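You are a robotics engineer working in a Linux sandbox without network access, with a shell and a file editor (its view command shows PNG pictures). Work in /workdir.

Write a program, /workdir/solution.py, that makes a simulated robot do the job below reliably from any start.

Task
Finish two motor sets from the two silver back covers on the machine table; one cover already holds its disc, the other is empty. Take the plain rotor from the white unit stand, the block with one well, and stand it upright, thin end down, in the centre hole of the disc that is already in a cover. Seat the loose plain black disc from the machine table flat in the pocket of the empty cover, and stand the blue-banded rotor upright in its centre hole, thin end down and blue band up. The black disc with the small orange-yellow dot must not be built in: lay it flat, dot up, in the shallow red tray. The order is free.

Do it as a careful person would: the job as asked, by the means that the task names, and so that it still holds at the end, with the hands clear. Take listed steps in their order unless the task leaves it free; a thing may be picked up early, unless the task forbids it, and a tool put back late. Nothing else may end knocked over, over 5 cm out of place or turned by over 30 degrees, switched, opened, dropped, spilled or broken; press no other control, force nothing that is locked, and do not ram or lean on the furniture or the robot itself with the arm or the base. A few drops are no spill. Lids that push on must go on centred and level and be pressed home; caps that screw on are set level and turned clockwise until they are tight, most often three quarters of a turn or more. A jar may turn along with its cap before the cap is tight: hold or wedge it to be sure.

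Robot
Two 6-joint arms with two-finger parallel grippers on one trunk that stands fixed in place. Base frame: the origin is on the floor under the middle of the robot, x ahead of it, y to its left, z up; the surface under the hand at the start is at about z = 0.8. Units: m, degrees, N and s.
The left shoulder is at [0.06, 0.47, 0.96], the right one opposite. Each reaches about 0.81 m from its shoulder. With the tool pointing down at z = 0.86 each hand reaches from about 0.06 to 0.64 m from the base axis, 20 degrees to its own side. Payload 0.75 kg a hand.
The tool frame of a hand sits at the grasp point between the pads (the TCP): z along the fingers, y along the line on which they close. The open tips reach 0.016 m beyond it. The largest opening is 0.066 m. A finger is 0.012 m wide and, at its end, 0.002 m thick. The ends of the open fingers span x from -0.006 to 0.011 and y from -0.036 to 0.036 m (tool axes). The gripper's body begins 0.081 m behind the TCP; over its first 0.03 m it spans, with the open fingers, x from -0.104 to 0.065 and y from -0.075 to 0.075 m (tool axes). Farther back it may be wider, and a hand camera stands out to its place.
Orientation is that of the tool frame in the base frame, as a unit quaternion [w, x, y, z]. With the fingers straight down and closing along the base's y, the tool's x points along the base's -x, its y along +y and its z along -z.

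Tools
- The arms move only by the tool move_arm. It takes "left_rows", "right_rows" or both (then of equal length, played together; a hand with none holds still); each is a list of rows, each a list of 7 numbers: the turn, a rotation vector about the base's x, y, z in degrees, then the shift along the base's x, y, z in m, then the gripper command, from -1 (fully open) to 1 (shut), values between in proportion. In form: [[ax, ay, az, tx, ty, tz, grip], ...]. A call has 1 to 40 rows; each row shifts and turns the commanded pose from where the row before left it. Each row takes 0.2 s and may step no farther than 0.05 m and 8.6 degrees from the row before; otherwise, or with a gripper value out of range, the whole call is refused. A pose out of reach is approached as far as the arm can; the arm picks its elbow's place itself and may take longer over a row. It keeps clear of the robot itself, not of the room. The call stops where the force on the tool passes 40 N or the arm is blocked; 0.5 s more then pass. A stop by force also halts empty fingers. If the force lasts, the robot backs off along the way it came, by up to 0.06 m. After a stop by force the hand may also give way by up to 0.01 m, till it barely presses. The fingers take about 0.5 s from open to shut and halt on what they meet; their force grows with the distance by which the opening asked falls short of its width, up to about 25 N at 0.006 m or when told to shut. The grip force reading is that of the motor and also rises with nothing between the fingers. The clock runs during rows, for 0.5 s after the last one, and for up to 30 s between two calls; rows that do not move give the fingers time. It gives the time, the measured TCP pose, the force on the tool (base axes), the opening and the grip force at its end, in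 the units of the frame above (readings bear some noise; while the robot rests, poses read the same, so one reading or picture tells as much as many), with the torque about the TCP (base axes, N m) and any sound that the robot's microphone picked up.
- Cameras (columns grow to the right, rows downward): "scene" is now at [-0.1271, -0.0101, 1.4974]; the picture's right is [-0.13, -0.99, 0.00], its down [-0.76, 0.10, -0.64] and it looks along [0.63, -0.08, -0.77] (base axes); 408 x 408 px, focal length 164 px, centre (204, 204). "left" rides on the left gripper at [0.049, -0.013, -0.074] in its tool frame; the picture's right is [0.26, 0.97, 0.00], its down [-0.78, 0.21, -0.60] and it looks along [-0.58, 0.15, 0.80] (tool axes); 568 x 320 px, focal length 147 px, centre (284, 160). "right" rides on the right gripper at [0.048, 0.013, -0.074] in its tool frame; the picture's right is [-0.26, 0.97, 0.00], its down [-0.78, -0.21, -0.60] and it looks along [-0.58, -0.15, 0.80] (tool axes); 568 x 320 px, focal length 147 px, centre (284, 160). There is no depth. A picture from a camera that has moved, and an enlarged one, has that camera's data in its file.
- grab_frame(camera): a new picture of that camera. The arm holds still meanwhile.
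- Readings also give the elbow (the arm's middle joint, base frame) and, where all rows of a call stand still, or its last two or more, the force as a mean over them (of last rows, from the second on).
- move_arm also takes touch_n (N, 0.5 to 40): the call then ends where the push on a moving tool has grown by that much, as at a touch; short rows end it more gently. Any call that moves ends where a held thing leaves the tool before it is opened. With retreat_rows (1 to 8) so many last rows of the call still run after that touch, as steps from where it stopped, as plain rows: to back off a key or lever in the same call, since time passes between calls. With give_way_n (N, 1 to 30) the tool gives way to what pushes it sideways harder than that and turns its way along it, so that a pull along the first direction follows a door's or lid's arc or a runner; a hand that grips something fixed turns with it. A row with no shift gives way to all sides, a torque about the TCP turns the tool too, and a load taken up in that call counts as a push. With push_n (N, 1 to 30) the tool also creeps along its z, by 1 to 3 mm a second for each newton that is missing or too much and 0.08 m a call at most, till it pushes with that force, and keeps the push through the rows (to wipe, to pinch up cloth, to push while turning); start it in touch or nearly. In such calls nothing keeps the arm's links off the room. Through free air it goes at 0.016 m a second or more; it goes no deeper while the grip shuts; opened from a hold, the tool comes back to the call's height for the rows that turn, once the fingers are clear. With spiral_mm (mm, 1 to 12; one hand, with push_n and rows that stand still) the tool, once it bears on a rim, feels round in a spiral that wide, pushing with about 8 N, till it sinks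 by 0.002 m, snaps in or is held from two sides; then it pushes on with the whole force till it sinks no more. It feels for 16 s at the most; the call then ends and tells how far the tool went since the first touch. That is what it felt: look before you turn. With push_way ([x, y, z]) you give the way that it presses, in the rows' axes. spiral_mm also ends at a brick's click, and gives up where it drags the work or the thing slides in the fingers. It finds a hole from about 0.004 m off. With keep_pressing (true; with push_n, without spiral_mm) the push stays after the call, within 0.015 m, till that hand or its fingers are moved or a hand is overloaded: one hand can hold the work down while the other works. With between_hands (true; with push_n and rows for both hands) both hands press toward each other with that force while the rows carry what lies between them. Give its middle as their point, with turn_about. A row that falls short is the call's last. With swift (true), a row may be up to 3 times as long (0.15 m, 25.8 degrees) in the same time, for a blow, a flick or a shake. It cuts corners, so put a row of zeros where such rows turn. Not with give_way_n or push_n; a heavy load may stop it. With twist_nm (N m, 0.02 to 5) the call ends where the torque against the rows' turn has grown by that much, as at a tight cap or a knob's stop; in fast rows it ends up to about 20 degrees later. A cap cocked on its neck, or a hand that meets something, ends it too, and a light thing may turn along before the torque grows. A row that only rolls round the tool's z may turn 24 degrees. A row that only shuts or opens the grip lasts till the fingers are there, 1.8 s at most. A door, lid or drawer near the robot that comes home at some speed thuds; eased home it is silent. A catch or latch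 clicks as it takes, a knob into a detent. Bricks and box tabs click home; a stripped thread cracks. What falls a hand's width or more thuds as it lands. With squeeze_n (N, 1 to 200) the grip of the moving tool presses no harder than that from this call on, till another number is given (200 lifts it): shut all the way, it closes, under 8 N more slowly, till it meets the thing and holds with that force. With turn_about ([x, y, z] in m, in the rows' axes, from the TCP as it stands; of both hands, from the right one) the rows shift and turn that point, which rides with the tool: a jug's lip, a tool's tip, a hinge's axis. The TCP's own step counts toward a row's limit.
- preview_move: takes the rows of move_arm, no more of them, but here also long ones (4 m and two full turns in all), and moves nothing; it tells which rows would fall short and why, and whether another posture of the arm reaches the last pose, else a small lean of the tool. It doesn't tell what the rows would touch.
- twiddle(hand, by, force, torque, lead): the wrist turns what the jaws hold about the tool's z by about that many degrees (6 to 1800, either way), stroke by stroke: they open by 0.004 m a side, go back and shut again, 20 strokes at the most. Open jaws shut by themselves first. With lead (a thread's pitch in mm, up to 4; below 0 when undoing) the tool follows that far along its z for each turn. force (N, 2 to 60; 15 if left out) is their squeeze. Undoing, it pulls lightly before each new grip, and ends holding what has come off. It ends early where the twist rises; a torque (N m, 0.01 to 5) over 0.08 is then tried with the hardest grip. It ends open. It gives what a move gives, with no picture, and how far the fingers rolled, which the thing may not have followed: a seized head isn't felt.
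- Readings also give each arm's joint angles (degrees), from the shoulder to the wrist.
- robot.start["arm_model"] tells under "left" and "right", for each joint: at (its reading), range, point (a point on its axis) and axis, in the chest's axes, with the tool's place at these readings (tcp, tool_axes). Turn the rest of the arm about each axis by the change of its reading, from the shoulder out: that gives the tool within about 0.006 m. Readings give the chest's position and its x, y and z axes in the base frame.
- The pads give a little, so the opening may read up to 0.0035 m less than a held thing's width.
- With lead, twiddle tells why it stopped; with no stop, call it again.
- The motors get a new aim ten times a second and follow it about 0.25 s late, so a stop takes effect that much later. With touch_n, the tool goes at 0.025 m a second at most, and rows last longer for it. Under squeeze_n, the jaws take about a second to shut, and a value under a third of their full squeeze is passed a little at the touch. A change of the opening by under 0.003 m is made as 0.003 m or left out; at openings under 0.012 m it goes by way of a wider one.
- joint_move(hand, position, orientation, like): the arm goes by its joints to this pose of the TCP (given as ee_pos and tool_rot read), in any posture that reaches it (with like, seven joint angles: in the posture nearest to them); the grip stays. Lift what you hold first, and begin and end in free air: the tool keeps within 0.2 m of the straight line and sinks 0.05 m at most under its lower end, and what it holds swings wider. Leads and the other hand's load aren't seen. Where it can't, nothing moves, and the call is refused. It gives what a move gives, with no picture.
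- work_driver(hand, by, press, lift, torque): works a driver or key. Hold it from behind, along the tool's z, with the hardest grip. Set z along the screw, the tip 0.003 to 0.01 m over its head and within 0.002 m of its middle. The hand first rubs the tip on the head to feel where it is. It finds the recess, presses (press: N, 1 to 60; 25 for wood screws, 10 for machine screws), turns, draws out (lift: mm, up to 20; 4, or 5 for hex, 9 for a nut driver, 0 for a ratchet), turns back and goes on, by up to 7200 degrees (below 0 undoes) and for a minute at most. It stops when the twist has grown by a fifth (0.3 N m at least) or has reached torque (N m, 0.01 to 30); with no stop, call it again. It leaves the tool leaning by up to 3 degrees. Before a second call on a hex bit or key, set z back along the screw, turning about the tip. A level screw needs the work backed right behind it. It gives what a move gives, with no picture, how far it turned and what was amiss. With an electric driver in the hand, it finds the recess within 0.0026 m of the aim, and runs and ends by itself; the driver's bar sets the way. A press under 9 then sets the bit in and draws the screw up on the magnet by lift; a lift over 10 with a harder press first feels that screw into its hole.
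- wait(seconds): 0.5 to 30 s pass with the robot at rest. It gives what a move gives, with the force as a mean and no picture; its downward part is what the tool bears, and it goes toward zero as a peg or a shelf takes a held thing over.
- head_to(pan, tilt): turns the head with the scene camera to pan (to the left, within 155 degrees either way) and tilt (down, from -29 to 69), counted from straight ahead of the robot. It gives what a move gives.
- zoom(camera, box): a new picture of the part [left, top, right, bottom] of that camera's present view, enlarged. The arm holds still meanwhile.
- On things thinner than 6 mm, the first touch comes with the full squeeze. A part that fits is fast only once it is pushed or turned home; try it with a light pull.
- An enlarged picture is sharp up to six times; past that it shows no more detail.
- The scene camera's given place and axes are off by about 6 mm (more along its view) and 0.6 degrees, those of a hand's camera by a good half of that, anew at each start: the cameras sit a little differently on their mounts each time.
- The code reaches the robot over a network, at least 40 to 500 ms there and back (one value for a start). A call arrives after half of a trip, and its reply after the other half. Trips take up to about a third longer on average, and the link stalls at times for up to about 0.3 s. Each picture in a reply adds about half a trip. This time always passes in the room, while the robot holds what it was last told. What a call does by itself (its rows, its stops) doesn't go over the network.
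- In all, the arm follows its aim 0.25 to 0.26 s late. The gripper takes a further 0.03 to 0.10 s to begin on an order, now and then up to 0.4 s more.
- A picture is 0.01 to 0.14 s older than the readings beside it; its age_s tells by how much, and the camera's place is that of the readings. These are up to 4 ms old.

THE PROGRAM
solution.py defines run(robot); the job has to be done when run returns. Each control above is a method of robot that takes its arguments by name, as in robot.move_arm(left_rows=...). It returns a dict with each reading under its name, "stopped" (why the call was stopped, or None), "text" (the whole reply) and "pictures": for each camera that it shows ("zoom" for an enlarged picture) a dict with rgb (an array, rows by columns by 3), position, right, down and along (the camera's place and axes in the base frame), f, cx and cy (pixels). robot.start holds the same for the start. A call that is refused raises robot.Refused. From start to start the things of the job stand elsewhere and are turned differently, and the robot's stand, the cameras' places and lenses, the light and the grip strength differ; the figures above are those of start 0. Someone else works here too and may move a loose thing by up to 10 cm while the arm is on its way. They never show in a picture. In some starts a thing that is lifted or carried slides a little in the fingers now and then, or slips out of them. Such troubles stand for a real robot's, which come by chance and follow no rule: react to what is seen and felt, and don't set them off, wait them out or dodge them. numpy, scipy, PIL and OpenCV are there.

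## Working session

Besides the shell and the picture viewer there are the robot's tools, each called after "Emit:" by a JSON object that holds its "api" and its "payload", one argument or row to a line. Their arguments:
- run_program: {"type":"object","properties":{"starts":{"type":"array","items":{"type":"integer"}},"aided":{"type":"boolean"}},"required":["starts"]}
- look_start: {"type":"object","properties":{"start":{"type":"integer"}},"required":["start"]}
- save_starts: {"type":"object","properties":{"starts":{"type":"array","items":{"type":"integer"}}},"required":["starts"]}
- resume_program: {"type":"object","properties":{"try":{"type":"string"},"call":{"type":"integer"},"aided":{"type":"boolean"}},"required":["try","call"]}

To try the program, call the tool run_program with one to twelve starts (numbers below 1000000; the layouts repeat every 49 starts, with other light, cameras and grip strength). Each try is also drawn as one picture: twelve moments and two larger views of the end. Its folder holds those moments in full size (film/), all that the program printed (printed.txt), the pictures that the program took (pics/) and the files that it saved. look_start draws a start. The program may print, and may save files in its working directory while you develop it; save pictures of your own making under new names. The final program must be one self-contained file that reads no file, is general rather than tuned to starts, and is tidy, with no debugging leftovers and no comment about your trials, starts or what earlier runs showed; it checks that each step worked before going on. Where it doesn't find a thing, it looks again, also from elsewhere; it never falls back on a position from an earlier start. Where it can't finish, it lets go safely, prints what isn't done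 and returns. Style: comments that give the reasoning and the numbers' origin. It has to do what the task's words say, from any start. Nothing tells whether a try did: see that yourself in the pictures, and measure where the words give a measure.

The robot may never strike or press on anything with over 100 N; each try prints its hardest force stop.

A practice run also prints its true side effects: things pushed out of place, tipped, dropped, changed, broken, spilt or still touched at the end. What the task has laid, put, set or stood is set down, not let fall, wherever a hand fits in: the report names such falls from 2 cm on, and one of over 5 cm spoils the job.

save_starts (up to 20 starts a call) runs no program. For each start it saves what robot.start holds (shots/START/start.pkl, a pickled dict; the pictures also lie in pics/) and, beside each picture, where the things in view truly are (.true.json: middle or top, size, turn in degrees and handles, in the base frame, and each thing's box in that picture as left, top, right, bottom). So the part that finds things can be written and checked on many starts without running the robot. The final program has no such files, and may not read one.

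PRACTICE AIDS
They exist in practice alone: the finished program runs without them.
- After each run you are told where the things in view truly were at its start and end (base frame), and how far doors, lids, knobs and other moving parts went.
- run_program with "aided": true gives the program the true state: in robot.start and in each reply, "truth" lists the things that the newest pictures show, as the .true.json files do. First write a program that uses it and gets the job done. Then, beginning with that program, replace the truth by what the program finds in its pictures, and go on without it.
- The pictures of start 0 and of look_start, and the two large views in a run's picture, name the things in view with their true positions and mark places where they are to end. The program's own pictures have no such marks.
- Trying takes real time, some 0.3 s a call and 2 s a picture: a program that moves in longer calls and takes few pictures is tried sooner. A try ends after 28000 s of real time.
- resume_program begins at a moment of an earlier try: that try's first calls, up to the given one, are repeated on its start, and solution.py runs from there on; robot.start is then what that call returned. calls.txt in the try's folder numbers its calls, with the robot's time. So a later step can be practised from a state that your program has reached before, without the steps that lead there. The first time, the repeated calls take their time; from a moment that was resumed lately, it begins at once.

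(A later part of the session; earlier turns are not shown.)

```bash
cd /workdir/dev; cat parts/40_belief.py parts/50_arm.py
```

```text
# ---------------------------------------------------------------- what is known, and how well

class Belief:
    """A Kalman filter over named blocks of small corrections."""

    def __init__(self):
        self.mean, self.cov, self.blocks = np.zeros(0), np.zeros((0, 0)), {}

    def reset(self, key, sigma):
        """Make a block zero, with this spread and no tie to the others."""
        if key not in self.blocks:
            self.blocks[key] = np.arange(len(sigma)) + len(self.mean)
            self.mean, self.cov = np.pad(self.mean, (0, len(sigma))), np.pad(self.cov, (0, len(sigma)))
        self.fade(key, 0, sigma)

    def fade(self, key, keep, sigma):
        """Keep this share of a block; the rest becomes unknown again, with spread sigma."""
        index = self.blocks[key]
        self.mean[index] *= keep
        self.cov[index] *= keep
        self.cov[:, index] *= keep
        self.loosen(key, np.sqrt(1 - keep ** 2) * np.asarray(sigma))

    def loosen(self, key, sigma):
        index = self.blocks[key]
        self.cov[index, index] += np.square(sigma)

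    def __getitem__(self, key):
        return self.mean[self.blocks[key]]

    def linearise(self, pose_of, keys):
        """A pose that depends on these blocks, and the Jacobian of its twist."""
        pose, jacobian = pose_of(), np.zeros((6, len(self.mean)))
        for i in np.concatenate([self.blocks[key] for key in keys]):
            self.mean[i] += 1e-5
            jacobian[:, i] = twist_between(pose, pose_of()) / 1e-5
            self.mean[i] -= 1e-5
        return pose, jacobian

    def update(self, pose_of, keys, fit):
        """Take in a fitted outline. Iterated, because the arms' errors reach several degrees."""
        before = self.mean.copy()
        for _ in range(3):
            pose, jacobian = self.linearise(pose_of, keys)
            rows = fit.rows @ jacobian
            news = fit.values - fit.rows @ twist_between(fit.pose, pose) + rows @ (self.mean - before)
            gain = np.linalg.solve(rows @ self.cov @ rows.T + np.eye(len(rows)), rows @ self.cov).T
            self.mean = before + gain @ news
        keep = np.eye(len(self.mean)) - gain @ rows
        self.cov = keep @ self.cov @ keep.T + gain @ gain.T


class Fit:
    """An outline laid on a picture's edges, starting from a pose in the camera's frame.

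    outline_at(pose) gives the rows that show; prior and spread are the expected pose and the
    covariance of its twist. Afterwards rows @ twist = values is what the edges say, in units
    of their own uncertainty, and support is the share of the outline that lies on an edge.
    """

    EDGE_NOISE = 0.8    # px; more than the grain gives, as neighbouring errors go together
    FIRM = 0.5          # a support that chance hardly gives

    def __init__(self, view, outline_at, pose, prior, spread, misfit):
        self.support, self.count, self.pose = 0.0, 0, pose
        weight = np.linalg.inv(spread + 1e-12 * np.eye(6))
        for reach in (5, 3.5, 2.5, 2, 2):
            points, pixels, normals, looks = in_picture(view, outline_at(self.pose), self.pose)
            if len(points) < 12:
                return
            offset, found = view.find_edges(pixels, normals, looks, reach)
            rates = np.einsum("nk,nkj->nj", normals, view.pixel_rates(points, self.pose[:3, 3]))
            away, step = twist_between(prior, self.pose), np.zeros(6)
            for _ in range(4):      # Cauchy weights leave out edges that belong to other things
                trust = found / (1 + ((offset - rates @ step) / (0.3 * reach)) ** 2)
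                weighted = rates.T * trust / self.EDGE_NOISE ** 2
                step = np.linalg.solve(weighted @ rates + weight, weighted @ offset - weight @ away)
            self.pose, offset = nudged(self.pose, step), offset - rates @ step
        on_edge = found & (np.abs(offset) < 1.0 + 0.15 * MM * view.f / self.pose[2, 3])
        self.support, self.count = on_edge.mean(), int(on_edge.sum())
        self.even_support = np.mean(on_edge * evened(normals))
        away = twist_between(prior, self.pose)
        self.surprise = np.sqrt(away @ weight @ away)
        # Errors that all points share: the model's own (more if it may have caught on reflections),
        # its misfit (which reads as distance, or as a lean toward the eye), the picture's centre
        # and the blur's bias (0.25 px each).
        sight, own = self.pose[:3, 3], spreads(0.1, 0.3) if self.support > self.FIRM else spreads(2, 2)
        shared = np.c_[rates * own, misfit * rates[:, :3] @ sight,
                       misfit * rates[:, 3:] @ np.cross(unit(sight), self.pose[:3, 2]),
                       0.25 * normals, np.full(len(normals), 0.25)]
        noise = np.diag(self.EDGE_NOISE ** 2 / np.maximum(trust, 1e-6)) + shared @ shared.T
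        white = np.linalg.solve(np.linalg.cholesky(noise), np.c_[rates, offset])
        basis, self.rows = np.linalg.qr(white[:, :6])
        self.values = basis.T @ white[:, 6]


def evened(normals):
    """Weights by which a long outline's ends count as much as its sides. Straight clutter
    often fits the sides, but not the ends."""
    rarity = np.einsum("ni,ij,nj->n", normals, np.linalg.inv(normals.T @ normals + np.eye(2)), normals)
    return rarity / rarity.mean()


def in_picture(view, rows, pose):
    """Camera points, pixels, pixel normals and looks of those rows that the picture shows."""
    points = apply(pose, rows[:, :3])
    pixels = view.project(points)
    along, outward = (view.project(points + 1e-4 * rows[:, k:k + 3] @ pose[:3, :3].T) - pixels
                      for k in (3, 6))
    normals = unit(along[:, ::-1] * [1, -1] + 1e-12)
    normals *= np.where((normals * outward).sum(1) < 0, -1, 1)[:, None]
    shown = view.shows(pixels) & (points[:, 2] > 0.02)
    return points[shown], pixels[shown], normals[shown], rows[shown, 9].astype(int)


def search(view, outline_at, pose, spread, tries=80):
    """Where the outline lies best, as (score, pose) with the best first.

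    All shifts in the picture that the spread allows are scored; what the spread leaves open
    besides (distance, tilt) is drawn at random, as often as it changes the outline's shape.
    """
    points = in_picture(view, outline_at(pose), pose)[0]
    if len(points) < 12:
        return []
    rates = view.pixel_rates(points, pose[:3, 3])
    mean_rate = rates.mean(0)
    shift_cov = mean_rate @ spread @ mean_rate.T + np.eye(2)
    by_shift = spread @ mean_rate.T @ np.linalg.inv(shift_cov)
    rest = spread - by_shift @ mean_rate @ spread
    values, vectors = np.linalg.eigh(rest)
    root = vectors * np.sqrt(np.maximum(values, 0))
    change = np.sqrt(((rates @ root) ** 2).sum() / len(points))     # px
    blur = 2.0 if view.f / pose[2, 3] > 2000 else 1.2               # finer than 0.5 mm a pixel?
    reach = min(3.5 * np.sqrt(np.linalg.eigvalsh(shift_cov)[1]) + 2, 160)
    draws = np.random.default_rng(0).normal(size=(int(np.clip(4 * change ** 2, 1, tries)), 6))
    draws[0] = 0
    found = []
    for draw in draws:
        guess = nudged(pose, root @ draw)
        _, pixels, normals, looks = in_picture(view, outline_at(guess), guess)
        if len(pixels) < 0.6 * len(points):
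            continue
        scores, shifts = view.score_shifts(pixels, normals, looks, reach, blur, round(blur))
        scores -= 0.004 * ((shifts @ np.linalg.inv(shift_cov)) * shifts).sum(-1)    # prefer the near
        best = np.unravel_index(scores.argmax(), scores.shape)
        found.append((scores[best], nudged(guess, by_shift @ shifts[best])))
    return sorted(found, key=lambda entry: -entry[0])


def best_fit(view, outline_at, pose, spread, misfit=Shape.misfit):
    """The best supported fit among the search's best guesses, or None."""
    fits = [Fit(view, outline_at, guess, pose, spread, misfit)
            for _, guess in search(view, outline_at, pose, spread)[:6]]
    fits = [fit for fit in fits if fit.count >= 12]
    return max(fits, key=lambda fit: fit.support - 0.004 * fit.surprise ** 2, default=None)


# ---------------------------------------------------------------- one arm

class Arm:
    """Where the tool truly is, and how to bring it somewhere in spite of the joints' friction.

    The joints read wrong by a fixed angle each (zero), the tool lies a little off even then
    (wander), and the camera sits a little off its place (mount). All three are in the belief.
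    """

    # Friction holds a joint until the command leads it by this much, either way. The
    # shoulder's grows with its torque.
    PLAY = np.array([0.14, 0.45, 0.42, 0.18, 0.24, 0.2]) * DEG
    PLAY_PER_NM = np.array([0, 0.12, 0, 0.1, 0, 0]) * DEG
    # How far a joint sinks under a load's torque, and under the arm's own, which is mostly balanced.
    GIVE_PER_NM = np.array([0, 0.38, 0.2, 0.8, 0.5, 0.5]) * DEG
    OWN_GIVE_PER_NM = np.array([0, 0.19, 0.06, 0.8, 0.45, 0]) * DEG
    # A rotor is near the payload. Above about 11.3 N m (as Chain.torques counts them) the
    # shoulder still holds and sinks, but no longer rises.
    SHOULDER_LIMIT = 10.7
    # A joint that is moved at all sticks again about this far from where it should.
    SCATTER = np.array([0.06, 0.11, 0.12, 0.2, 0.2, 0.18]) * DEG
    # Spreads, from the errors that the task states: 2 to 6 degrees at the tool, most of it
    # in the roll of the forearm; 3 mm and 0.3 degrees at the camera.
    ZERO = np.array([1.5, 1.0, 1.2, 3.5, 1.5, 1.5]) * DEG
    WANDER, MOUNT = spreads(1.2, 0.5), spreads(2.5, 0.3)

    def __init__(self, robot, belief, side):
        self.robot, self.belief, self.side = robot, belief, side
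        self.chain = Chain(robot.start, side)
        self.keys = [(side, "zero"), (side, "wander"), (side, "mount")]
        for key, sigma in zip(self.keys, (self.ZERO, self.WANDER, self.MOUNT)):
            belief.reset(key, sigma)
        self.read_pose = self.reading(robot.start)
        self.mount = inverse(self.read_pose) @ View(robot.start["pictures"][side]).read_pose
        self.friction, self.limit = np.ones(6), self.SHOULDER_LIMIT
        self.grip, self.held, self.held_width = -1.0, None, 0.0
        self.borne = 1.0        # the share of the held thing's weight that the arm takes
        self.note(robot.start)
        self.take_over()

    def take_over(self):
        """At the start and after a stop the command counts from the measured pose, though the arm
        has already sunk: by about 0.7 of its sag, as friction bears the rest."""
        sag = twist_between(self.read_pose, self.chain.pose(self.aim(self.joints)))
        self.command, self.bias = self.read_pose, -0.7 * self.as_bias(sag)

    def as_bias(self, twist):
        """The bias of the command is a shift, and a turn in the tool's own axes."""
        return np.r_[twist[:3], twist[3:] @ self.read_pose[:3, :3]]

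    def reading(self, reply):
        w, x, y, z = reply[self.side + "_tool_rot"]
        return frame(reply[self.side + "_ee_pos"], Rotation.from_quat([x, y, z, w]).as_matrix())

    def note(self, reply):
        pose = self.reading(reply)
        travel = np.linalg.norm(twist_between(self.read_pose, pose) * [1, 1, 1, 0.2, 0.2, 0.2])
        self.belief.fade(self.keys[1], np.exp(-travel / 0.25), self.WANDER)
        # The joints are reported to 0.1 degrees, which is a millimetre at the tool; the pose,
        # good to 0.1 mm and 0.07 degrees, supplies the finer part.
        rounded = np.radians(reply[self.side + "_joint angles"])[Chain.JOINTS]
        rough, jacobian = self.chain.jacobian(rounded)
        spread = np.diag(spreads(0.1, 0.07) ** 2) / (0.03 * DEG) ** 2
        self.joints = rounded + jacobian.T @ np.linalg.solve(jacobian @ jacobian.T + spread,
                                                             twist_between(rough, pose))
        self.read_pose = pose
        self.opening = reply[self.side + "_gripper_width"]

    def tool_at(self, joints):
        return nudged(self.chain.pose(joints + self.belief[self.keys[0]]), self.belief[self.keys[1]])

    @property
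    def tool(self):
        return self.tool_at(self.joints)

    @property
    def camera_in_tool(self):
        return nudged(self.mount, self.belief[self.keys[2]])

    def in_range(self, joints, leeway=0.0):
        low, high = self.chain.roomy.T
        return ((joints > low - leeway) & (joints < high + leeway)).all()

    def joints_for(self, goal, leeway=0.0):
        """The readings at which the tool truly is at the goal, or None if there are none."""
        joints = self.chain.solve(nudged(goal, -self.belief[self.keys[1]]))
        if joints is None:
            return None
        joints = joints - self.belief[self.keys[0]]
        return joints if self.in_range(joints, leeway) else None

    def torques(self, joints, thing=None):
        thing = thing or self.held
        return self.chain.torques(joints, self.borne * thing.shape.MASS if thing else 0.0)

    def overload(self, joints, thing=None):
        """By how much the shoulder is too weak to rise here with a thing (or with what it holds)."""
        return sum(self.torques(joints, thing))[1] - self.limit

    def can_go(self, joints, onward):
        return onward[1] >= joints[1] or self.overload(joints) < 0

    def aim(self, joints, way=0.0):
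        """The command that holds the joints at these readings, or draws them along a way."""
        own, load = self.torques(joints)
        sag = self.OWN_GIVE_PER_NM * own + self.GIVE_PER_NM * load
        return joints - sag + way * self.friction * (self.PLAY + self.PLAY_PER_NM * np.abs(own + load))

    def send(self, aims):
        """Command these joint angles, a row each."""
        rows = []
        for aim in aims:
            goal = shifted(self.chain.pose(aim), self.bias[:3]) @ frame(axes=rot(self.bias[3:]))
            step = twist_between(self.command, goal)
            parts = int(max(np.linalg.norm(step[:3]) / 0.048, np.linalg.norm(step[3:]) / (8.3 * DEG))) + 1
            rows += [[*(step[3:] / parts / DEG).tolist(), *(step[:3] / parts).tolist(), self.grip]] * parts
            self.command = goal
        for first in range(0, len(rows), 40):
            reply = self.robot.move_arm(**{self.side + "_rows": rows[first:first + 40]})
            self.note(reply)
            if reply["stopped"]:
                self.take_over()
                raise Trouble(f"the {self.side} arm stopped: {reply['stopped']}")

    def follow(self, path, learn=True):
        """Go through these joint readings.

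        Each joint's command leads it by its play and its sag. At the end the lead is taken
        back, or the joint would creep on. What is still missing then corrects the lead.
        """
        path = np.vstack([self.joints, path])
        ways = np.tanh(np.diff(path, axis=0) / (0.01 * DEG))
        aims = [self.aim(joints, way) for joints, way in zip(path[1:], ways)]
        self.send([self.aim(path[0], 0.8 * ways[0]), *aims, aims[-1], self.aim(path[-1])])
        short = (path[-1] - self.joints) * np.abs(ways[-1])
        if short[1] < -1.5 * DEG and self.overload(self.joints) > -1.5:     # it stalls sooner than thought
            self.limit += min(0, self.overload(self.joints) - 0.4)
        elif learn:
            if np.abs(path[-1] - path[0]).max() < 2 * DEG:  # the sag is unchanged, so doubt the friction too
                play = np.abs(aims[-1] - self.aim(path[-1])) + 0.1 * DEG
                self.friction = np.clip(self.friction + 0.25 * ways[-1] * short / play, 0.7, 1.4)
                short = 0.6 * short
            self.bias = self.bias + self.as_bias(self.chain.jacobian(self.joints)[1] @ (0.7 * short))
            self.bias = np.clip(self.bias, -spreads((25, 25, 45), 6), spreads(25, 6))

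    def miss(self, joints, part, goal):
        """What a part (a frame in the tool) lacks of a goal, as a twist, and its Jacobian.

        Discs and rotors are round, so a turn about the part's z does not count as a miss.
        """
        tool, jacobian = self.tool_at(joints), self.chain.jacobian(joints + self.belief[self.keys[0]])[1]
        pose = tool @ part
        jacobian[:3] += np.cross(jacobian[3:].T, pose[:3, 3] - tool[:3, 3]).T
        return np.r_[goal[:3, 3] - pose[:3, 3], np.cross(pose[:3, 2], goal[:3, 2])], jacobian

    def step_by(self, chosen, error, jacobian, tolerance):
        """The step of some joints that best removes an error, and what it is expected to leave."""
        error, rates = error / tolerance, jacobian * chosen / tolerance[:, None]
        step = np.linalg.solve(rates.T @ rates + np.eye(6) / (3 * DEG) ** 2, rates.T @ error)
        return step, ((error - rates @ step) ** 2).sum() + ((rates * self.SCATTER) ** 2).sum()

    def line(self, part, goal, step=10 * MM, tolerance=spreads(0.1, (0.1, 0.1, 3)), learn=True):
        """Bring a part straight to a goal. Where the shoulder cannot rise, the hand swings
        round the part's axis, which lets the elbow do the lifting."""
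        start = self.tool @ part
        twist = self.miss(self.joints, part, goal)[0]
        count = int(max(np.linalg.norm(twist[:3]) / step, np.linalg.norm(twist[3:]) / (3 * DEG))) + 1
        path = [self.joints]
        for k in range(count):
            waypoint = nudged(start, twist * (k + 1) / count)
            for chosen in (1, 1, 1, 1, 1, 1), (1, 0, 1, 1, 1, 1):
                joints = path[-1]
                for _ in range(3):
                    joints = joints + self.step_by(chosen, *self.miss(joints, part, waypoint), tolerance)[0]
                if self.can_go(path[-1], joints):
                    break
            if not self.in_range(joints, 10 * DEG):
                raise Trouble(f"the {self.side} arm does not reach")
            path.append(joints)
        self.follow(path[1:], learn)

    def shift(self, shift, **options):
        part = upright_at(self.tool)
        self.line(part, shifted(self.tool @ part, shift), **options)

    def drag(self, shift):
        """Slide the held thing over the table, which bears most of its weight."""
        self.borne = 0.3
        try:
            self.shift(shift, step=5 * MM, learn=False)
        finally:
            self.borne = 1.0

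    def edge_toward(self, part, goal, tolerance):
        """A small move, by those joints whose help is worth more than their scatter."""
        miss = self.miss(self.joints, part, goal)
        options = [self.step_by(chosen, *miss, tolerance) for chosen in itertools.product((0, 1), repeat=6)][1:]
        ends = (self.joints + step for step, _ in sorted(options, key=lambda option: option[1]))
        self.follow([next(end for end in ends if self.can_go(self.joints, end))])

    def settle(self, part, goal, tolerance, tries=6):
        """Correct until a part is within the tolerance of its goal; whether it is."""
        for count in range(tries + 1):
            error = self.miss(self.joints, part, goal)[0] / tolerance
            if max(np.hypot(*error[:2]), np.abs(error[2:]).max()) < 1:
                return True
            if count < tries:
                self.edge_toward(part, goal, tolerance)
        return False

    def arc(self, part):
        """How a part moves for each unit that the shoulder alone raises it."""
        rates = self.miss(self.joints, part, self.tool)[1][:3, 1]
        return rates / rates[2]

    def dip(self, part, goal):
        """Lower a part to a goal's height by the shoulder alone, on its known arc.

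        Two joints never break free together, and the part would stray by 2 mm on the way.
        """
        error, jacobian = self.miss(self.joints, part, goal)
        self.follow([self.joints + np.eye(6)[1] * max(error[2] / jacobian[2, 1], 0.1 * DEG)], learn=False)

    def set_jaws(self, opening):
        """Open to a width, or shut with 0. The command is linear from 66 mm to nothing."""
        self.grip = float(np.clip(1 - opening / (33 * MM), -1, 1))
        self.send([self.aim(self.joints)] * 4)
```

```bash
cd /workdir/dev; cat parts/60_world.py
```

```text
# ---------------------------------------------------------------- seeing the things

class Thing:
    """A part with its pose: on the table, in a hand (holder), or in a cover or the tray (host).

    It moves with its holder or host. Its correction is in its own axes.
    """

    def __init__(self, belief, name, shape):
        self.belief, self.name, self.bare_shape = belief, name, shape
        self.family = next(kind for kind in (Disc, Cover, Rotor, Stand, Tray) if issubclass(shape, kind))
        self.base = self.holder = self.host = self.last_pose = None
        self.is_seated = False      # a disc that is known to lie flat in its cover's pocket
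        self.is_shy = False         # a hand's camera has found it where the head did not
        self.wrong = []             # places where it was believed to be and could not be had

    def put(self, pose, sigma, holder=None, host=None):
        self.holder, self.host, self.is_shy = holder, host, False
        self.base = inverse(self.carrier_pose) @ pose
        self.belief.reset(self.name, sigma)

    def lose(self):
        """Its place is no longer known. It may only be hidden, so the arms keep off where it stood."""
        if self.holder:
            self.holder.held = None
        self.last_pose = None if self.holder or self.is_shy else self.pose
        self.base = self.holder = self.host = None

    @property
    def in_cover(self):
        return self.host is not None and self.host.family is Cover

    @property
    def shape(self):
        return SeatedDisc if self.family is Disc and self.in_cover else self.bare_shape

    @property
    def is_known(self):
        return self.base is not None

    @property
    def local(self):
        twist = self.belief[self.name]
        return self.base @ frame(twist[:3], rot(twist[3:]))

    @property
    def keys(self):
        carrier = self.holder or self.host
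        return [self.name] + (carrier.keys if carrier else [])

    @property
    def carrier_pose(self):
        return self.holder.tool if self.holder else self.host.pose if self.host else np.eye(4)

    @property
    def pose(self):
        return self.carrier_pose @ self.local

    @property
    def place(self):
        return self.pose[:3, 3]

    @property
    def lowest(self):
        return apply(self.pose, self.shape.surface())[:, 2].min()

    def sliding(self, shift_mm, turn_degrees):
        """Spread of a move over the table, in the thing's axes."""
        upward = np.abs(self.pose[2, :3]).round()
        return spreads(shift_mm * (1 - upward), turn_degrees * upward)


class Eye:
    """A camera; it takes enlarged pictures of given places."""

    def __init__(self, robot, belief, arm, arms):
        self.robot, self.belief, self.arm, self.arms_in_view = robot, belief, arm, [arm] if arm else arms
        self.name = arm.side if arm else "scene"
        self.whole = View(robot.start["pictures"][self.name])
        self.keys = arm.keys if arm else ["scene"]
        if not arm:
            belief.reset("scene", spreads((6, 6, 10), 0.6))     # as the task states

    @property
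    def pose(self):
        if self.arm:
            return self.arm.tool @ self.arm.camera_in_tool
        twist = self.belief["scene"]
        return self.whole.read_pose @ frame(twist[:3], rot(twist[3:]))

    def bounds(self, points):
        """Corners of the part of the whole picture in which these points lie."""
        pixels = np.clip(self.whole.project(apply(inverse(self.pose), points)), 0, self.whole.size)
        return pixels.min(0), pixels.max(0)

    def zoom(self, corner, size):
        return self.robot.zoom(camera=self.name, box=np.r_[corner, corner + size].tolist())["pictures"]["zoom"]

    def masked(self, view):
        """The view with those fingers marked that are nearer than what they hold."""
        view.hidden[:] = 0
        for arm in self.arms_in_view:
            tool = inverse(self.pose) @ arm.tool
            for finger in Gripper.on_both(Gripper.HULL, arm.opening):
                if np.linalg.norm(apply(tool, finger).mean(0)) < np.linalg.norm(tool[:3, 3]):
                    hull = cv2.convexHull(np.rint(view.project(apply(tool, finger))).astype(np.int32))
                    cv2.fillConvexPoly(view.hidden, hull, 1)
                    cv2.polylines(view.hidden, [hull], True, 1, thickness=9)
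        return view

    def close_up(self, points, margin):
        """The points with a margin (px of the whole picture), enlarged six times at the most."""
        low, high = self.bounds(points)
        size = self.whole.size * np.clip(((high - low + 2 * margin) / self.whole.size).max(), 1 / 6, 1)
        return self.masked(View(self.zoom(np.clip((low + high - size) / 2, 0, self.whole.size - size), size)))

    def panorama(self, points):
        """Enlarged tiles joined to one picture; each is scaled to the whole picture's exposure."""
        size = self.whole.size // (4 if self.arm else 6)
        low, high = self.bounds(points)
        counts = np.clip(np.ceil((high - low) / size), 1, self.whole.size // size).astype(int)
        first = np.clip((low + high - counts * size) // 2, 0, self.whole.size - counts * size).astype(int)
        whole = self.robot.grab_frame(camera=self.name)["pictures"][self.name]["rgb"]
        corners = [first + size * [i, j] for j in range(counts[1]) for i in range(counts[0])]
        tiles = [self.zoom(corner, size) for corner in corners]
        parts = [tile["rgb"] * whole[v:v + size[1], u:u + size[0]].mean() / tile["rgb"].mean()
                 for tile, (u, v) in zip(tiles, corners)]
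        rows = [np.hstack(parts[k:k + counts[0]]) for k in range(0, len(parts), counts[0])]
        return self.masked(View({**tiles[0], "rgb": np.vstack(rows).astype(np.float32)}))


class World:
    """The arms, the cameras and the things, and all looking."""

    # The part of the table that is searched: what the hands can reach, in cells of 12 cm.
    CELLS = np.array(list(itertools.product(np.arange(0.27, 0.8, 0.12), np.arange(-0.48, 0.49, 0.12), [0])))

    def __init__(self, robot):
        self.belief = belief = Belief()
        self.arms = [Arm(robot, belief, side) for side in ("right", "left")]
        self.eyes = {arm: Eye(robot, belief, arm, self.arms) for arm in [None] + self.arms}
        self.measured, self.front = set(), self.find_front(self.eyes[None].whole)
        self.things = [Thing(belief, name, shape) for name, shape in (
            ("stand", Stand), ("tray", Tray), ("filled cover", Cover), ("empty cover", EmptyCover),
            ("built-in disc", Disc), ("plain disc", Disc), ("dotted disc", Disc),
            ("blue-banded rotor", BlueRotor), ("plain rotor", Rotor))]
        (self.stand, self.tray, self.filled_cover, self.empty_cover, self.built_in_disc,
         self.plain_disc, self.dotted_disc, self.blue_rotor, self.plain_rotor) = self.things
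        self.built_in_disc.is_seated = True

    @staticmethod
    def find_front(view):
        """The x of the table's near edge: where the head's picture grows brighter all across."""
        xs, ys = np.meshgrid(np.arange(0.17, 0.4, 2 * MM), np.arange(-0.25, 0.25, 0.01), indexing="ij")
        points = apply(inverse(view.read_pose), np.stack([xs, ys, 0 * xs + TABLE_Z], -1))
        brightness = sample(view.rgb, view.project(points)).mean(2)
        steps = np.median(brightness[10:] - brightness[:-10], axis=1)
        return xs[5:-5, 0][steps > 0.8 * steps.max()].mean()

    def known(self, *left_out):
        return [thing for thing in self.things if thing.is_known and thing not in left_out]

    def with_contents(self, thing):
        return [thing] + [part for part in self.things if part.host is thing]

    def lose(self, thing):
        for part in reversed(self.with_contents(thing)):
            part.lose()

    def doubt(self, thing):
        """Give up a thing's place, and trust that place less in later searches."""
        thing.wrong.append(thing.place)
        self.lose(thing)

    def screens(self, thing):
        """The neighbours that may hide part of a thing."""
        return [(inverse(other.pose) @ thing.pose, other.shape.cylinders) for other in self.known(thing)
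                if len(other.shape.cylinders) and np.linalg.norm(other.place - thing.place) < 0.25]

    def expect(self, eye, thing):
        """The thing's pose before a camera: as a function of the belief, its blocks, and its spread."""
        def pose_of():
            return inverse(eye.pose) @ thing.pose
        keys = list(dict.fromkeys(eye.keys + thing.keys))
        jacobian = self.belief.linearise(pose_of, keys)[1]
        return pose_of, keys, jacobian @ self.belief.cov @ jacobian.T

    def match(self, view, eye, thing):
        """The thing's outline fitted near where it is believed to be, or None if it is not there."""
        pose_of, _, spread = self.expect(eye, thing)
        screens = self.screens(thing)
        fit = best_fit(view, lambda pose: thing.shape.edges(pose, screens), pose_of(), spread, thing.shape.misfit)
        # Lying, a bare rotor mirrors the table, so that its flanks may not show at all.
        least = 0.33 if thing is self.plain_rotor and is_lying(thing, thing.pose) else Fit.FIRM
        return fit if fit and fit.support > least and fit.surprise < 5.5 else None

    def measure(self, view, eye, thing):
        fit = self.match(view, eye, thing)
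        if fit:
            self.belief.update(*self.expect(eye, thing)[:2], fit)
        return fit

    def sweep(self, view, eye, thing):
        """Poses on the table at which the picture looks like a thing, the likeliest first."""
        shape, peaks, poses = thing.shape, [], []
        above = view.from_above(eye.pose, self.CELLS.min(0) - 0.18, self.CELLS.max(0) + 0.18, 0.85 * MM)
        for cell, yaw in itertools.product(self.CELLS, shape.yaws):
            pose = inverse(above.read_pose) @ frame(cell, rot(yaw * UP)) @ shape.resting
            _, pixels, normals, looks = in_picture(above, shape.edges(pose)[::2], pose)
            if len(pixels) > 12:
                per_metre = above.f / pose[2, 3]
                scores, shifts = above.score_shifts(pixels, normals, looks, 0.062 * per_metre, 1.2, 2, evened(normals))
                is_peak = (scores > 0.2) & (scores == cv2.dilate(scores, np.ones((21, 21))))
                peaks += [(score, pose, shift / per_metre) for score, shift in zip(scores[is_peak], shifts[is_peak])]
        twins = [inverse(other.pose) for other in self.known(thing) if other.family is thing.family]
        for _, pose, shift in sorted(peaks, key=lambda peak: -peak[0])[:3000]:
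            pose = above.read_pose @ shifted(pose, np.r_[shift, 0])
            if (len(poses) < 12 and pose[0, 3] > self.front - 15 * MM
                    and all(np.linalg.norm((pose - other) @ [0, 0, 0.03, 1]) > 0.02 for other in poses)
                    and all(shape.gap((into @ pose)[None, :3, 3]) > 5 * MM for into in twins)
                    and shape.has_colour(view, inverse(eye.pose) @ pose)):
                poses.append(pose)
        return poses

    def in_view(self, arm, thing, view=None):
        """The outline points of a thing and its contents that a camera should see, in its frame."""
        eye, points = self.eyes[arm], []
        view = view or eye.masked(eye.whole)
        for part in self.with_contents(thing):
            pose = inverse(eye.pose) @ part.pose
            points.append(in_picture(view, part.shape.edges(pose, self.screens(part)), pose)[0])
        return np.vstack(points)

    def look(self, arm, thing):
        """Measure a thing with a hand's camera, or the head's; whether it shows where it should.

        What a hand holds is measured in the same picture, which ties the two together best.
        So is what a cover holds, which shows that the cover is there as well as its outline does.
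        """
        eye, points = self.eyes[arm], self.in_view(arm, thing)
        if len(points) < 20:
            return False
        pose_of, _, spread = self.expect(eye, thing)
        rates = eye.whole.pixel_rates(points, pose_of()[:3, 3])
        margin = 3 + 3 * np.sqrt(np.einsum("nki,ij,nkj->nk", rates, spread, rates).max())
        view = eye.close_up(apply(eye.pose, points), margin)
        shows = any([self.measure(view, eye, part) for part in self.with_contents(thing)])
        for load in self.known(thing):
            if load.holder and len(self.in_view(arm, load, view)) > 0.6 * len(self.in_view(arm, load)):
                self.measure(view, eye, load)
        return shows

    def confirm(self, arm, thing):
        """Look at a thing that may have shifted; a wider second look comes before giving it up.

        False if it is out of the camera's view.
        """
        if len(self.in_view(arm, thing)) < 20:
            return False
        for width in (1, 5):
            if thing.holder:    # the pads fix it across the jaws; it can slide and swing between them
                self.belief.loosen(thing.name, width * spreads((1.5, 0.15, 1.5), (0.8, 2.5, 0)))
            else:
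                self.belief.loosen(thing.name, width * thing.sliding(1.5, 1.5))
            if self.look(arm, thing):
                return True
        if not thing.holder:
            self.doubt(thing)
        elif thing.family is Rotor:
            self.find_in_hand(arm)
        raise Trouble(f"the {self.eyes[arm].name} camera does not show the {thing.name} where it should be")

    def find_in_hand(self, arm):
        """Search with both cameras for a rotor that has slid or swung far in the fingers.

        The opening tells which of its steps they hold. It has swung toward hanging, or its foot
        has dragged. If no camera shows it, the least change is supposed.
        """
        rotor, before, sigma = arm.held, arm.held.pose, spreads((5, 0.5, 5), (1.5, 6, 0))
        hanging = angle_about([0, 1, 0], rotor.local[:3, 2], arm.tool[2, :3])
        swings = np.arange(min(0, hanging) // (15 * DEG) - 1, max(0, hanging) // (15 * DEG) + 3) * 15 * DEG
        guesses = sorted((arm.tool @ frame(Gripper.PAD, rot([0, swing, 0]) @ rotor.local[:3, :3]) @ frame(-height * UP)
                          for swing in swings for height in Rotor.heights_for(arm.opening)),
                         key=lambda guess: np.linalg.norm((guess - before) @ Rotor.foot[:, 3]))
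        points = np.vstack([apply(guess, Rotor.surface()) for guess in guesses])
        views = [(eye.close_up(points, 3), eye) for eye in (self.eyes[None], self.eyes[arm])]

        def support(guess):
            rotor.put(guess, sigma, arm)
            return sum(fit.support - 0.01 * fit.surprise ** 2 for view in views if (fit := self.match(*view, rotor)))

        rotor.put(max(guesses, key=support), sigma, arm)
        arm.held_width = arm.opening
        for view in views:
            self.measure(*view, rotor)

    def look_round(self, arm, count, *left_out):
        """Measure the things nearest to a hand. They are its landmarks and its obstacles."""
        near = sorted((thing for thing in self.known(self.tray, *left_out) if not (thing.holder or thing.host)),
                      key=lambda thing: np.linalg.norm(thing.place - arm.tool[:3, 3]))
        for thing in near:
            if count and self.look(arm, thing):
                count -= 1

    def measure_fingers(self, arm):
        """Find the camera's true place on the hand from where it sees the fingertips, once."""
        def pose_of():
            return inverse(arm.camera_in_tool)
        if arm in self.measured:
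            return
        rows, eye, keys = Gripper.outline(arm.opening), self.eyes[arm], arm.keys[2:]
        view = eye.close_up(apply(arm.tool, rows[:, :3]), 10)
        view.hidden[:] = 0
        pose, jacobian = self.belief.linearise(pose_of, keys)
        fit = best_fit(view, lambda _: rows, pose, jacobian @ self.belief.cov @ jacobian.T)
        if fit and fit.support > 0.8:
            self.belief.update(pose_of, keys, fit)
            self.measured.add(arm)

    def is_free(self, thing, pose, least):
        """Whether a disc or rotor at this pose would be at least so far from the other things."""
        return thing.family not in (Disc, Rotor) or all(
            other.shape.gap(apply(inverse(other.pose) @ pose, thing.shape.surface())).min() > least
            for other in self.known(thing))

    def is_itself(self, view, thing, pose):
        """Tell look-alikes apart by their colour, the dot, the band, and the disc in the cover."""
        if not thing.shape.has_colour(view, pose, self.screens(thing)):
            return False
        if thing in (self.plain_disc, self.dotted_disc):    # the dot is a fiftieth of the face
            return (view.share("yellow", apply(pose, Disc.spots)) > 0.006) == (thing is self.dotted_disc)
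        if thing is self.plain_rotor:
            return not BlueRotor.has_colour(view, pose)
        if thing is self.filled_cover and thing.last_pose is None:
            return view.share("black", apply(pose @ Cover.seat, Disc.spots)) > 0.35
        return True

    def whereabouts(self, view, eye, thing):
        """Groups of guesses for a missing thing: (pose, host, how far it may slide, whether it may slope).

        A thing that has fallen may lie on another, and aslant. That is the last thing to suppose.
        """
        def raised(pose, height):
            """Nearer to the camera, on the same line of sight."""
            sight = (eye.pose - pose)[:3, 3]
            return shifted(pose, sight * height / sight[2])

        covers = [cover for cover in (self.filled_cover, self.empty_cover) if cover.is_known]
        stands = [self.stand] if self.stand.is_known else []
        if thing.is_seated:
            own = self.filled_cover if thing is self.built_in_disc else self.empty_cover
            yield [(own.pose @ Cover.seat, own, 1.5, False)] if own.is_known else []
            return
        if thing.family is Rotor:
            yield [(cover.pose @ Rotor.on_foot, cover, 0.7, False) for cover in covers]
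            yield [(stand.pose @ Stand.seat, None, 8, False) for stand in stands]
        swept = [(pose, None) for pose in self.sweep(view, eye, thing)]
        if thing.family is Disc and self.tray.is_known:
            swept = [(raised(pose, Tray.FLOOR), self.tray) if Tray.holds(inverse(self.tray.pose) @ pose)
                     else (pose, None) for pose, _ in swept]
        yield [(pose, host, 8, False) for pose, host in swept if self.is_free(thing, pose, -8 * MM)]
        if thing.family not in (Disc, Rotor):
            return
        yield [(raised(pose, Stand.TOP), None, 8, False) for (pose, _), stand in itertools.product(swept, stands)
               if np.hypot(*(raised(pose, Stand.TOP) - stand.pose)[:2, 3]) < 1.3 * Stand.HALF]
        if thing.family is Disc:
            yield [(shifted(cover.pose @ Cover.seat, 5 * MM * UP), cover, 8, True) for cover in covers]
        else:       # with its foot only in the disc, a rotor leans by 17 degrees
            yield [(cover.pose @ frame(Cover.FLOOR * UP, rot(axis * 17 * DEG)) @ Rotor.on_foot, cover, 3, True)
                   for cover in covers for axis in circle(10)]
        yield [(raised(pose, height * MM), host, 8, True) for pose, host in swept for height in (8, 24, 40)]

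    def find(self, view, eye, thing):
        """Search a picture for a thing whose place is not known."""
        def suppose(pose, host, play, slopes):
            thing.put(pose, spreads(0.3, 0.2), host=host)
            self.belief.loosen(thing.name, thing.sliding(play, 0.75 * play))
            if slopes:
                self.belief.loosen(thing.name, spreads(4 if host else 8, (8, 8, 0)))

        def is_mistaken(twin, place):
            """A disc may lie on a seated one, but then not on the same line of sight."""
            if twin.is_seated:
                return np.linalg.norm(np.cross(twin.place - place, unit(place - eye.pose[:3, 3]))) < 8 * MM
            return np.linalg.norm(twin.place - place) < 0.035

        def credit(fit, slopes):
            """The support, less what chance adds to an outline that may slope, and less for each
            time that the place has proved wrong. In a coarse or cut view clutter fits too."""
            pose = eye.pose @ fit.pose
            place = pose[:3, 3]
            rows = thing.shape.edges(fit.pose, self.screens(thing))
            whole = max(len(rows), 0.75 * len(thing.shape.edges(fit.pose)))
            if (fit.pose[2, 3] / view.f > 1.4 * MM or len(in_picture(view, rows, fit.pose)[0]) < 0.8 * whole
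                    or not self.is_itself(view, thing, fit.pose)
                    or is_lying(thing, pose) and not self.is_free(thing, pose, -12 * MM)
                    or any(is_mistaken(other, place) for other in self.known(thing) if other.family is thing.family)):
                return 0.0
            wrong = sum(np.linalg.norm(place - other) < 0.04 for other in thing.wrong)
            return fit.even_support - 0.07 * slopes - 0.04 * wrong

        found, most = [], 0.0
        for group in self.whereabouts(view, eye, thing):
            for guess in group:
                suppose(*guess)
                fit = self.match(view, eye, thing)
                if fit and (worth := credit(fit, guess[3])) > 0.45:
                    away = 0 if thing.last_pose is None else np.linalg.norm((guess[0] - thing.last_pose)[:3, 3])
                    found.append((worth - 0.01 * fit.surprise ** 2 - away, guess, fit))
                    most = max(most, worth)
            thing.base = thing.host = None
            if most > thing.shape.sure:
                break
        if found:
            _, (*guess, slopes), fit = max(found, key=lambda entry: entry[0])
            suppose(*guess, slopes)
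            if not thing.in_cover:      # the guess is from this same picture, so it is no knowledge
                self.belief.loosen(thing.name, thing.sliding(100, 30))
            self.belief.update(*self.expect(eye, thing)[:2], fit)
            if slopes:      # one view does not settle that
                self.belief.loosen(thing.name, spreads(4, (5, 5, 0)))
            thing.is_shy = eye.arm is not None

    def survey(self, arm=None, recheck=True):
        """Search the table from the head or from a hand for what is missing. With recheck, each
        thing is first looked for at its last place, unless its neighbours hide most of it."""
        eye = self.eyes[arm]
        view = eye.panorama(np.vstack([self.CELLS + (x, 0, TABLE_Z) for x in (-0.05, 0.2)]))    # for what stands out
        for thing in self.things if recheck else ():
            if thing.is_known and thing.shape is not SeatedDisc:
                pose = inverse(eye.pose) @ thing.pose
                is_bare = len(thing.shape.edges(pose, self.screens(thing))) > 0.6 * len(thing.shape.edges(pose))
                if not thing.in_cover:
                    self.belief.loosen(thing.name, thing.sliding(2, 2))
                if not self.measure(view, eye, thing) and is_bare and not thing.is_shy:
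                    self.lose(thing)
        for thing in self.things:
            if not thing.is_known:
                self.find(view, eye, thing)
```

```bash
cd /workdir/dev; cat parts/70_plans.py
```

```text
# ---------------------------------------------------------------- choosing grips and ways

HEADINGS = [rot(angle * DEG * UP) for angle in range(0, 360, 15)]
ROLLS = [rot(angle * DEG * UP) for angle in (0, -12, 12)]   # round a lying rotor, till a fingertip meets the table
RIM_BELOW_TIPS = 2.5 * MM   # a gripped disc stands out this far below the fingertips


def is_disc(thing):
    return thing.family is Disc


def is_lying(thing, pose):
    return not is_disc(thing) and abs(pose[2, 2]) < 0.5


def opening_for(thing):
    """Discs need the whole opening; a rotor gets 7 mm a side, which fits between neighbours."""
    return 66 * MM if is_disc(thing) else 2 * Rotor.RADIUS + 14 * MM


def grips_of(thing):
    """Tool poses in a thing's frame, the jaws along its y, each with a penalty in mm of room."""
    grips = []
    if is_disc(thing):
        for lean in (5, 15, 25, 35, 45):    # leaning reaches farther, but holds less of the rim
            axes = attitude(0, lean * DEG)
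            lowest = axes @ [Gripper.TIP_X[1], 0, Gripper.TIP]
            contact = axes @ [(1.2 + lean / 15) * MM, 0, Gripper.TIP]
            place = -contact[0], 0, RIM_BELOW_TIPS - Disc.THICKNESS - lowest[2]
            grips.append((frame(place, axes), 0.15 * abs(lean - 12)))
        return grips
    # A rotor is held at its centre of mass, 5 mm up the body. At about 50 degrees of lean the
    # camera sees the foot and the hole, and the hand's body clears the rotor's top.
    for lean in (40, 45, 50, 55, 60, 65, 75, 90, 110):
        axes = attitude(0, lean * DEG)
        grips.append((frame(5 * MM * UP - axes @ Gripper.PAD, axes), 0.1 * abs(lean - 48) + 0.25 * max(0, lean - 55)))
    return grips


def way_out(thing, pose, tool):
    """The shift that takes the open fingers just clear of a thing."""
    if is_disc(thing):
        return 15 * MM * UP
    return 42 * MM * UP if is_lying(thing, pose) else -52 * MM * tool[:3, 2]


class Berth:
    """Where a thing is to be set down: poses whose places count from an anchor, if there is one."""

    def __init__(self, anchor, poses, touching=(), rise=35 * MM):
        self.anchor, self.poses, self.touching, self.rise = anchor, poses, touching, rise

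    def pose(self, choice, height=0.0):
        return shifted(choice, (self.anchor.place if self.anchor else 0) + height * UP)


class Planner:
    """Picks hands, grips and ways by the room that they leave."""

    AMPLE, LEAST = 15 * MM, -2 * MM     # a neighbour that is nudged by 2 mm comes to no harm
    POOR, DETOUR = -3, 5                # a merit at which a detour is weighed, and what that costs

    def __init__(self, world):
        self.world, self.tried = world, collections.Counter()

    def room(self, arm, joints, opening, load=None, touching=(), floor=0.0):
        """The least gap between the arm and the things. load is (thing, its pose in the tool).

        Fingers and load may touch the things named. Unknown things on the table (racks, a scale)
        are flat, so a floor above the table keeps the arm off them.
        """
        tool, (_, axis_points, _) = arm.tool_at(joints), arm.chain.forward(joints)
        shares = np.linspace(0, 1, 7)[:, None]
        links = np.vstack([axis_points[2] + shares * (axis_points[4] - axis_points[2]),
                           apply(tool, np.outer([-0.15, -0.18], UP))])
        body = np.vstack([np.c_[apply(tool, Gripper.BODY[:, :3]), Gripper.BODY[:, 3]],
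                          np.c_[links, np.full(len(links), 42 * MM)]])
        hand = Gripper.fingers(opening)
        if load:
            hand = np.vstack([hand, apply(load[1], load[0].shape.surface())])
        hand = apply(tool, hand)
        gaps = [(body[:, 2] - body[:, 3]).min() - TABLE_Z - 22 * MM, hand[:, 2].min() - floor]
        for thing in self.world.things:
            pose = thing.pose if thing.is_known else thing.last_pose
            if pose is None or (load and thing is load[0]):
                continue
            into = inverse(pose)
            gaps.append((thing.shape.gap(apply(into, body[:, :3])) - body[:, 3]).min())
            if thing not in touching and np.linalg.norm((pose - tool)[:3, 3]) < 0.3:
                gaps.append(thing.shape.gap(apply(into, hand)).min())
        return min(gaps)

    @staticmethod
    def strain(joints, tool):
        """What counts against a posture (in mm of room): a straight elbow or wrist, long rolls,
        and a hand that points back from beyond the parts, where the machine's controls are."""
        _, _, elbow, roll, bend, spin = np.abs(joints) / DEG
        return (6 * max(0, 2 - elbow / 24) + 8 * max(0, 1.8 - bend / 20) + roll / 35 + spin / 60
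                + 10 * max(0, -tool[0, 2]))

    def way_in(self, arm, thing, pose, grip):
        """A lying rotor that is too far out to be lifted is first drawn in over the table.

        Gives the shoulder's overload after the best such shift, and the shift.
        """
        options, load = [], (thing, inverse(grip))
        for angle in 0, 30, -30, 60, -60:
            for shift in np.outer(np.arange(0, 0.17, 0.015), -rot(angle * DEG * UP)[:, 0]):
                joints = arm.joints_for(shifted(pose @ grip, shift), 10 * DEG)
                if joints is None:
                    break
                room = self.room(arm, joints, 2 * Rotor.RADIUS, load)
                if not shift.any():
                    least = min(4 * MM, room - 2 * MM)      # it may lie against something already
                elif room < least or pose[0, 3] + shift[0] < self.world.front + 60 * MM:
                    break
                options.append((arm.overload(joints, thing), shift))
                if options[-1][0] < -0.5:
                    break
        return min(options, default=(np.inf, 0 * UP),
                   key=lambda option: max(option[0], -0.5) + 3 * np.abs(option[1]).sum())

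    def merit(self, arm, thing, pose, grip, rise, touching, taking):
        """Room at a grip on a thing in this pose (mm), less the strain of the posture."""
        tool = pose @ grip
        out = way_out(thing, pose, tool)
        postures = [arm.joints_for(shifted(tool, shift)) for shift in (0, out, rise * UP)]
        if any(joints is None for joints in postures):
            return -np.inf
        load = None if taking else (thing, inverse(grip))
        room = self.room(arm, postures[0], opening_for(thing), load, (thing, *touching))
        if room < self.LEAST:
            return -np.inf
        overload, strain = arm.overload(postures[0], thing), self.strain(postures[0], tool)
        if is_lying(thing, pose):
            if taking and overload > -0.5:
                overload, shift = self.way_in(arm, thing, pose, grip)
                strain += 20 * np.linalg.norm(shift) + 15 * max(0, overload - 0.3)
        elif overload > -0.3:       # to swing round the thing the hand must be aslant
            aslant = np.cross(unit((tool[:3, 3] - arm.chain.shoulder) * [1, 1, 0]), tool[:3, 2])[2]
            strain += 30 * max(0, 0.4 - abs(aslant))
        if not (taking or is_disc(thing) or is_lying(thing, pose)):     # the head has to see it from the side
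            sight = unit((pose - self.world.eyes[None].pose)[:3, 3] * [1, 1, 0])
            strain += 15 * max(0, 0.8 - abs(np.cross(sight, tool[:3, 0] * [1, 1, 0] / np.hypot(*tool[:2, 0]))[2]))
        return min(room, self.AMPLE) / MM - strain - 3 * max(0, overload + 0.5) - 6 * max(0, overload - 1.5)

    def best_stance(self, arm, thing, pose, grip):
        """The turn about the thing's own axis from which it is best taken: (merit, turn)."""
        turns = zip(ROLLS, (0, 4, 4)) if is_lying(thing, pose) else zip(HEADINGS, itertools.repeat(0))
        return max(((self.merit(arm, thing, pose @ frame(axes=turn), grip, 45 * MM, (), True) - penalty, frame(axes=turn))
                    for turn, penalty in turns), key=lambda option: option[0])

    def best_choice(self, arm, thing, grip, berth):
        """The pose of a berth that is best reached with a grip: (merit, pose)."""
        return max(((self.merit(arm, thing, berth.pose(choice), grip, berth.rise, berth.touching, False), choice)
                    for choice in berth.poses), key=lambda option: option[0], default=(-np.inf, None))

    def plan(self, thing, berth):
        """The best (arm, grip, stance) to take a thing with, and a spare berth if it is better
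        laid there first and taken anew. None if no hand can take it.

        The harder end of a way counts most, and a grip that has failed before counts less.
        """
        grips = grips_of(thing)
        hands = [(arm, number) for arm in self.world.arms for number in range(len(grips))]

        def best_hand(takings, settings):
            return max(((0.7 * min(takings[hand], settings[hand]) + 0.15 * (takings[hand] + settings[hand])
                         - grips[hand[1]][1] - 2 * self.tried[thing, hand], hand) for hand in hands),
                       key=lambda option: option[0])

        def takings_at(pose, which=hands):
            return {hand: self.best_stance(hand[0], thing, pose, grips[hand[1]][0])[0] if hand in which else -np.inf
                    for hand in hands}

        def settings_at(place, which=hands):
            return {hand: self.best_choice(hand[0], thing, grips[hand[1]][0], place)[0] if hand in which else -np.inf
                    for hand in hands}

        takings, settings = takings_at(thing.pose), settings_at(berth)
        (merit, hand), spare = best_hand(takings, settings), None
        if merit < self.POOR:
            can_take, can_set = ([hand for hand in hands if merits[hand] > -np.inf] for merits in (takings, settings))
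            for place in self.spare_berths(thing):
                first, first_hand = best_hand(takings, settings_at(place, can_take))
                if first - self.DETOUR > merit:
                    second = best_hand(takings_at(place.poses[0], can_set), settings)[0]
                    if min(first, second) - self.DETOUR > merit:
                        merit, hand, spare = min(first, second) - self.DETOUR, first_hand, place
        if merit == -np.inf:
            return None
        self.tried[thing, hand] += 1
        arm, grip = hand[0], grips[hand[1]][0]
        return (arm, grip, self.best_stance(arm, thing, thing.pose, grip)[1]), spare

    def pointer(self, places, touching):
        """The arm and the tool's axes with which the fingertips best reach all these places."""
        options = []
        for arm, turn, lean in itertools.product(self.world.arms, HEADINGS, (5, 20, 35)):
            axes = turn @ attitude(0, lean * DEG)
            postures = [arm.joints_for(frame(place, axes) @ inverse(Gripper.POINT)) for place in places]
            if all(joints is not None for joints in postures):
                room = min(self.AMPLE, *(self.room(arm, joints, 0, touching=touching) for joints in postures))
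                if room > self.LEAST:
                    options.append((room / MM - self.strain(postures[0], axes) - 0.1 * lean, (arm, axes)))
        if not options:
            raise Trouble("no fingertip gets there")
        return max(options, key=lambda option: option[0])[1]

    def spare_berths(self, thing):
        """Free places on the near part of the table, between the arms. A disc's turn is left open."""
        world = self.world
        for place in itertools.product(world.front + np.array([0.07, 0.11]), np.arange(-0.2, 0.21, 0.08), [0]):
            poses = [frame(place, turn) @ thing.family.resting for turn in HEADINGS[::2]]
            for choices in [poses] if is_disc(thing) else [[pose] for pose in poses]:
                if (world.is_free(thing, choices[0], 15 * MM)
                        and apply(choices[0], thing.shape.surface())[:, 0].min() > world.front):
                    yield Berth(None, choices)

    def rise_to_clear(self, thing):
        """How far a held thing has to go straight up to be free of the table and its neighbours."""
        for rise in np.arange(0, 80, 5) * MM:
            if (thing.lowest + rise > TABLE_Z + 35 * MM
                    and self.world.is_free(thing, shifted(thing.pose, rise * UP), 15 * MM)):
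                break
        return rise

    def free_room(self, arm, joints, floor=10 * MM):
        """The room on a way. A load stays over the table, in case it slips."""
        if not arm.held:
            return self.room(arm, joints, arm.opening, floor=TABLE_Z + floor)
        return min(self.room(arm, joints, arm.opening, (arm.held, arm.held.local), floor=TABLE_Z + floor),
                   arm.tool_at(joints)[0, 3] - self.world.front - 10 * MM)

    def relieve(self, arm):
        """Draw a load in with wrist and elbow until the shoulder can lift it."""
        steps = np.array([(0, 0, *step, 0) for step in itertools.product((-1, 0, 1), (-4, 0, 4), (-3, 0, 3))]) * DEG
        path, least = [arm.joints], min(self.free_room(arm, arm.joints, 25 * MM), 15 * MM) - 2 * MM
        while arm.overload(path[-1]) > -0.2:
            now = arm.overload(path[-1])
            lighter = (joints for joints in sorted(path[-1] + steps, key=arm.overload)
                       if arm.overload(joints) < now - 0.01 and arm.in_range(joints, 3 * DEG))
            onward = next((joints for joints in lighter if self.free_room(arm, joints, 25 * MM) > least), None)
            if onward is None:
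                break
            path.append(onward)
        if len(path) > 1:
            arm.follow(path[1:])

    def travel(self, arm, goal):
        """Go by the joints, raising the shoulder at either end no more than the way needs."""
        if arm.held:
            self.relieve(arm)
        start, end = arm.joints, arm.joints_for(goal, 10 * DEG)
        if end is None:
            raise Trouble(f"the {arm.side} arm does not reach")
        ends = np.array([arm.tool[:3, 3], goal[:3, 3]])
        at_ends = np.array([self.free_room(arm, start), self.free_room(arm, end)])
        shoulder, best = np.eye(6)[1] * DEG, (-np.inf, None)
        for first, last in sorted(itertools.product((0, 3, 6, 10, 15, 22, 30), repeat=2), key=sum):
            corners, path, spare = [start, start - first * shoulder, end - last * shoulder, end], [start], np.inf
            for a, b in zip(corners, corners[1:]):      # rows of 4 degrees a joint, 2 at the arm's root
                count = int(np.ceil(np.abs((b - a) / [2, 2, 2.5, 4, 4, 5]).max() / DEG))
                path += [a + (b - a) * (k + 1) / count for k in range(count)]
            for before, joints in zip(path, path[1:]):  # 25 mm to spare, or less close to an end that has less
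                away = np.linalg.norm(ends - arm.tool_at(joints)[:3, 3], axis=1)
                spare = min(spare, self.free_room(arm, joints) - min(25 * MM, *(at_ends + 0.25 * away - 3 * MM)),
                            np.inf if arm.can_go(before, joints) else -14 * MM)
                if spare < best[0]:
                    break
            best = max(best, (spare, path[1:]), key=lambda option: option[0])
            if spare >= 0:
                break
        if best[0] < -15 * MM:
            raise Trouble(f"the {arm.side} arm has no clear way")
        arm.follow(best[1])
```

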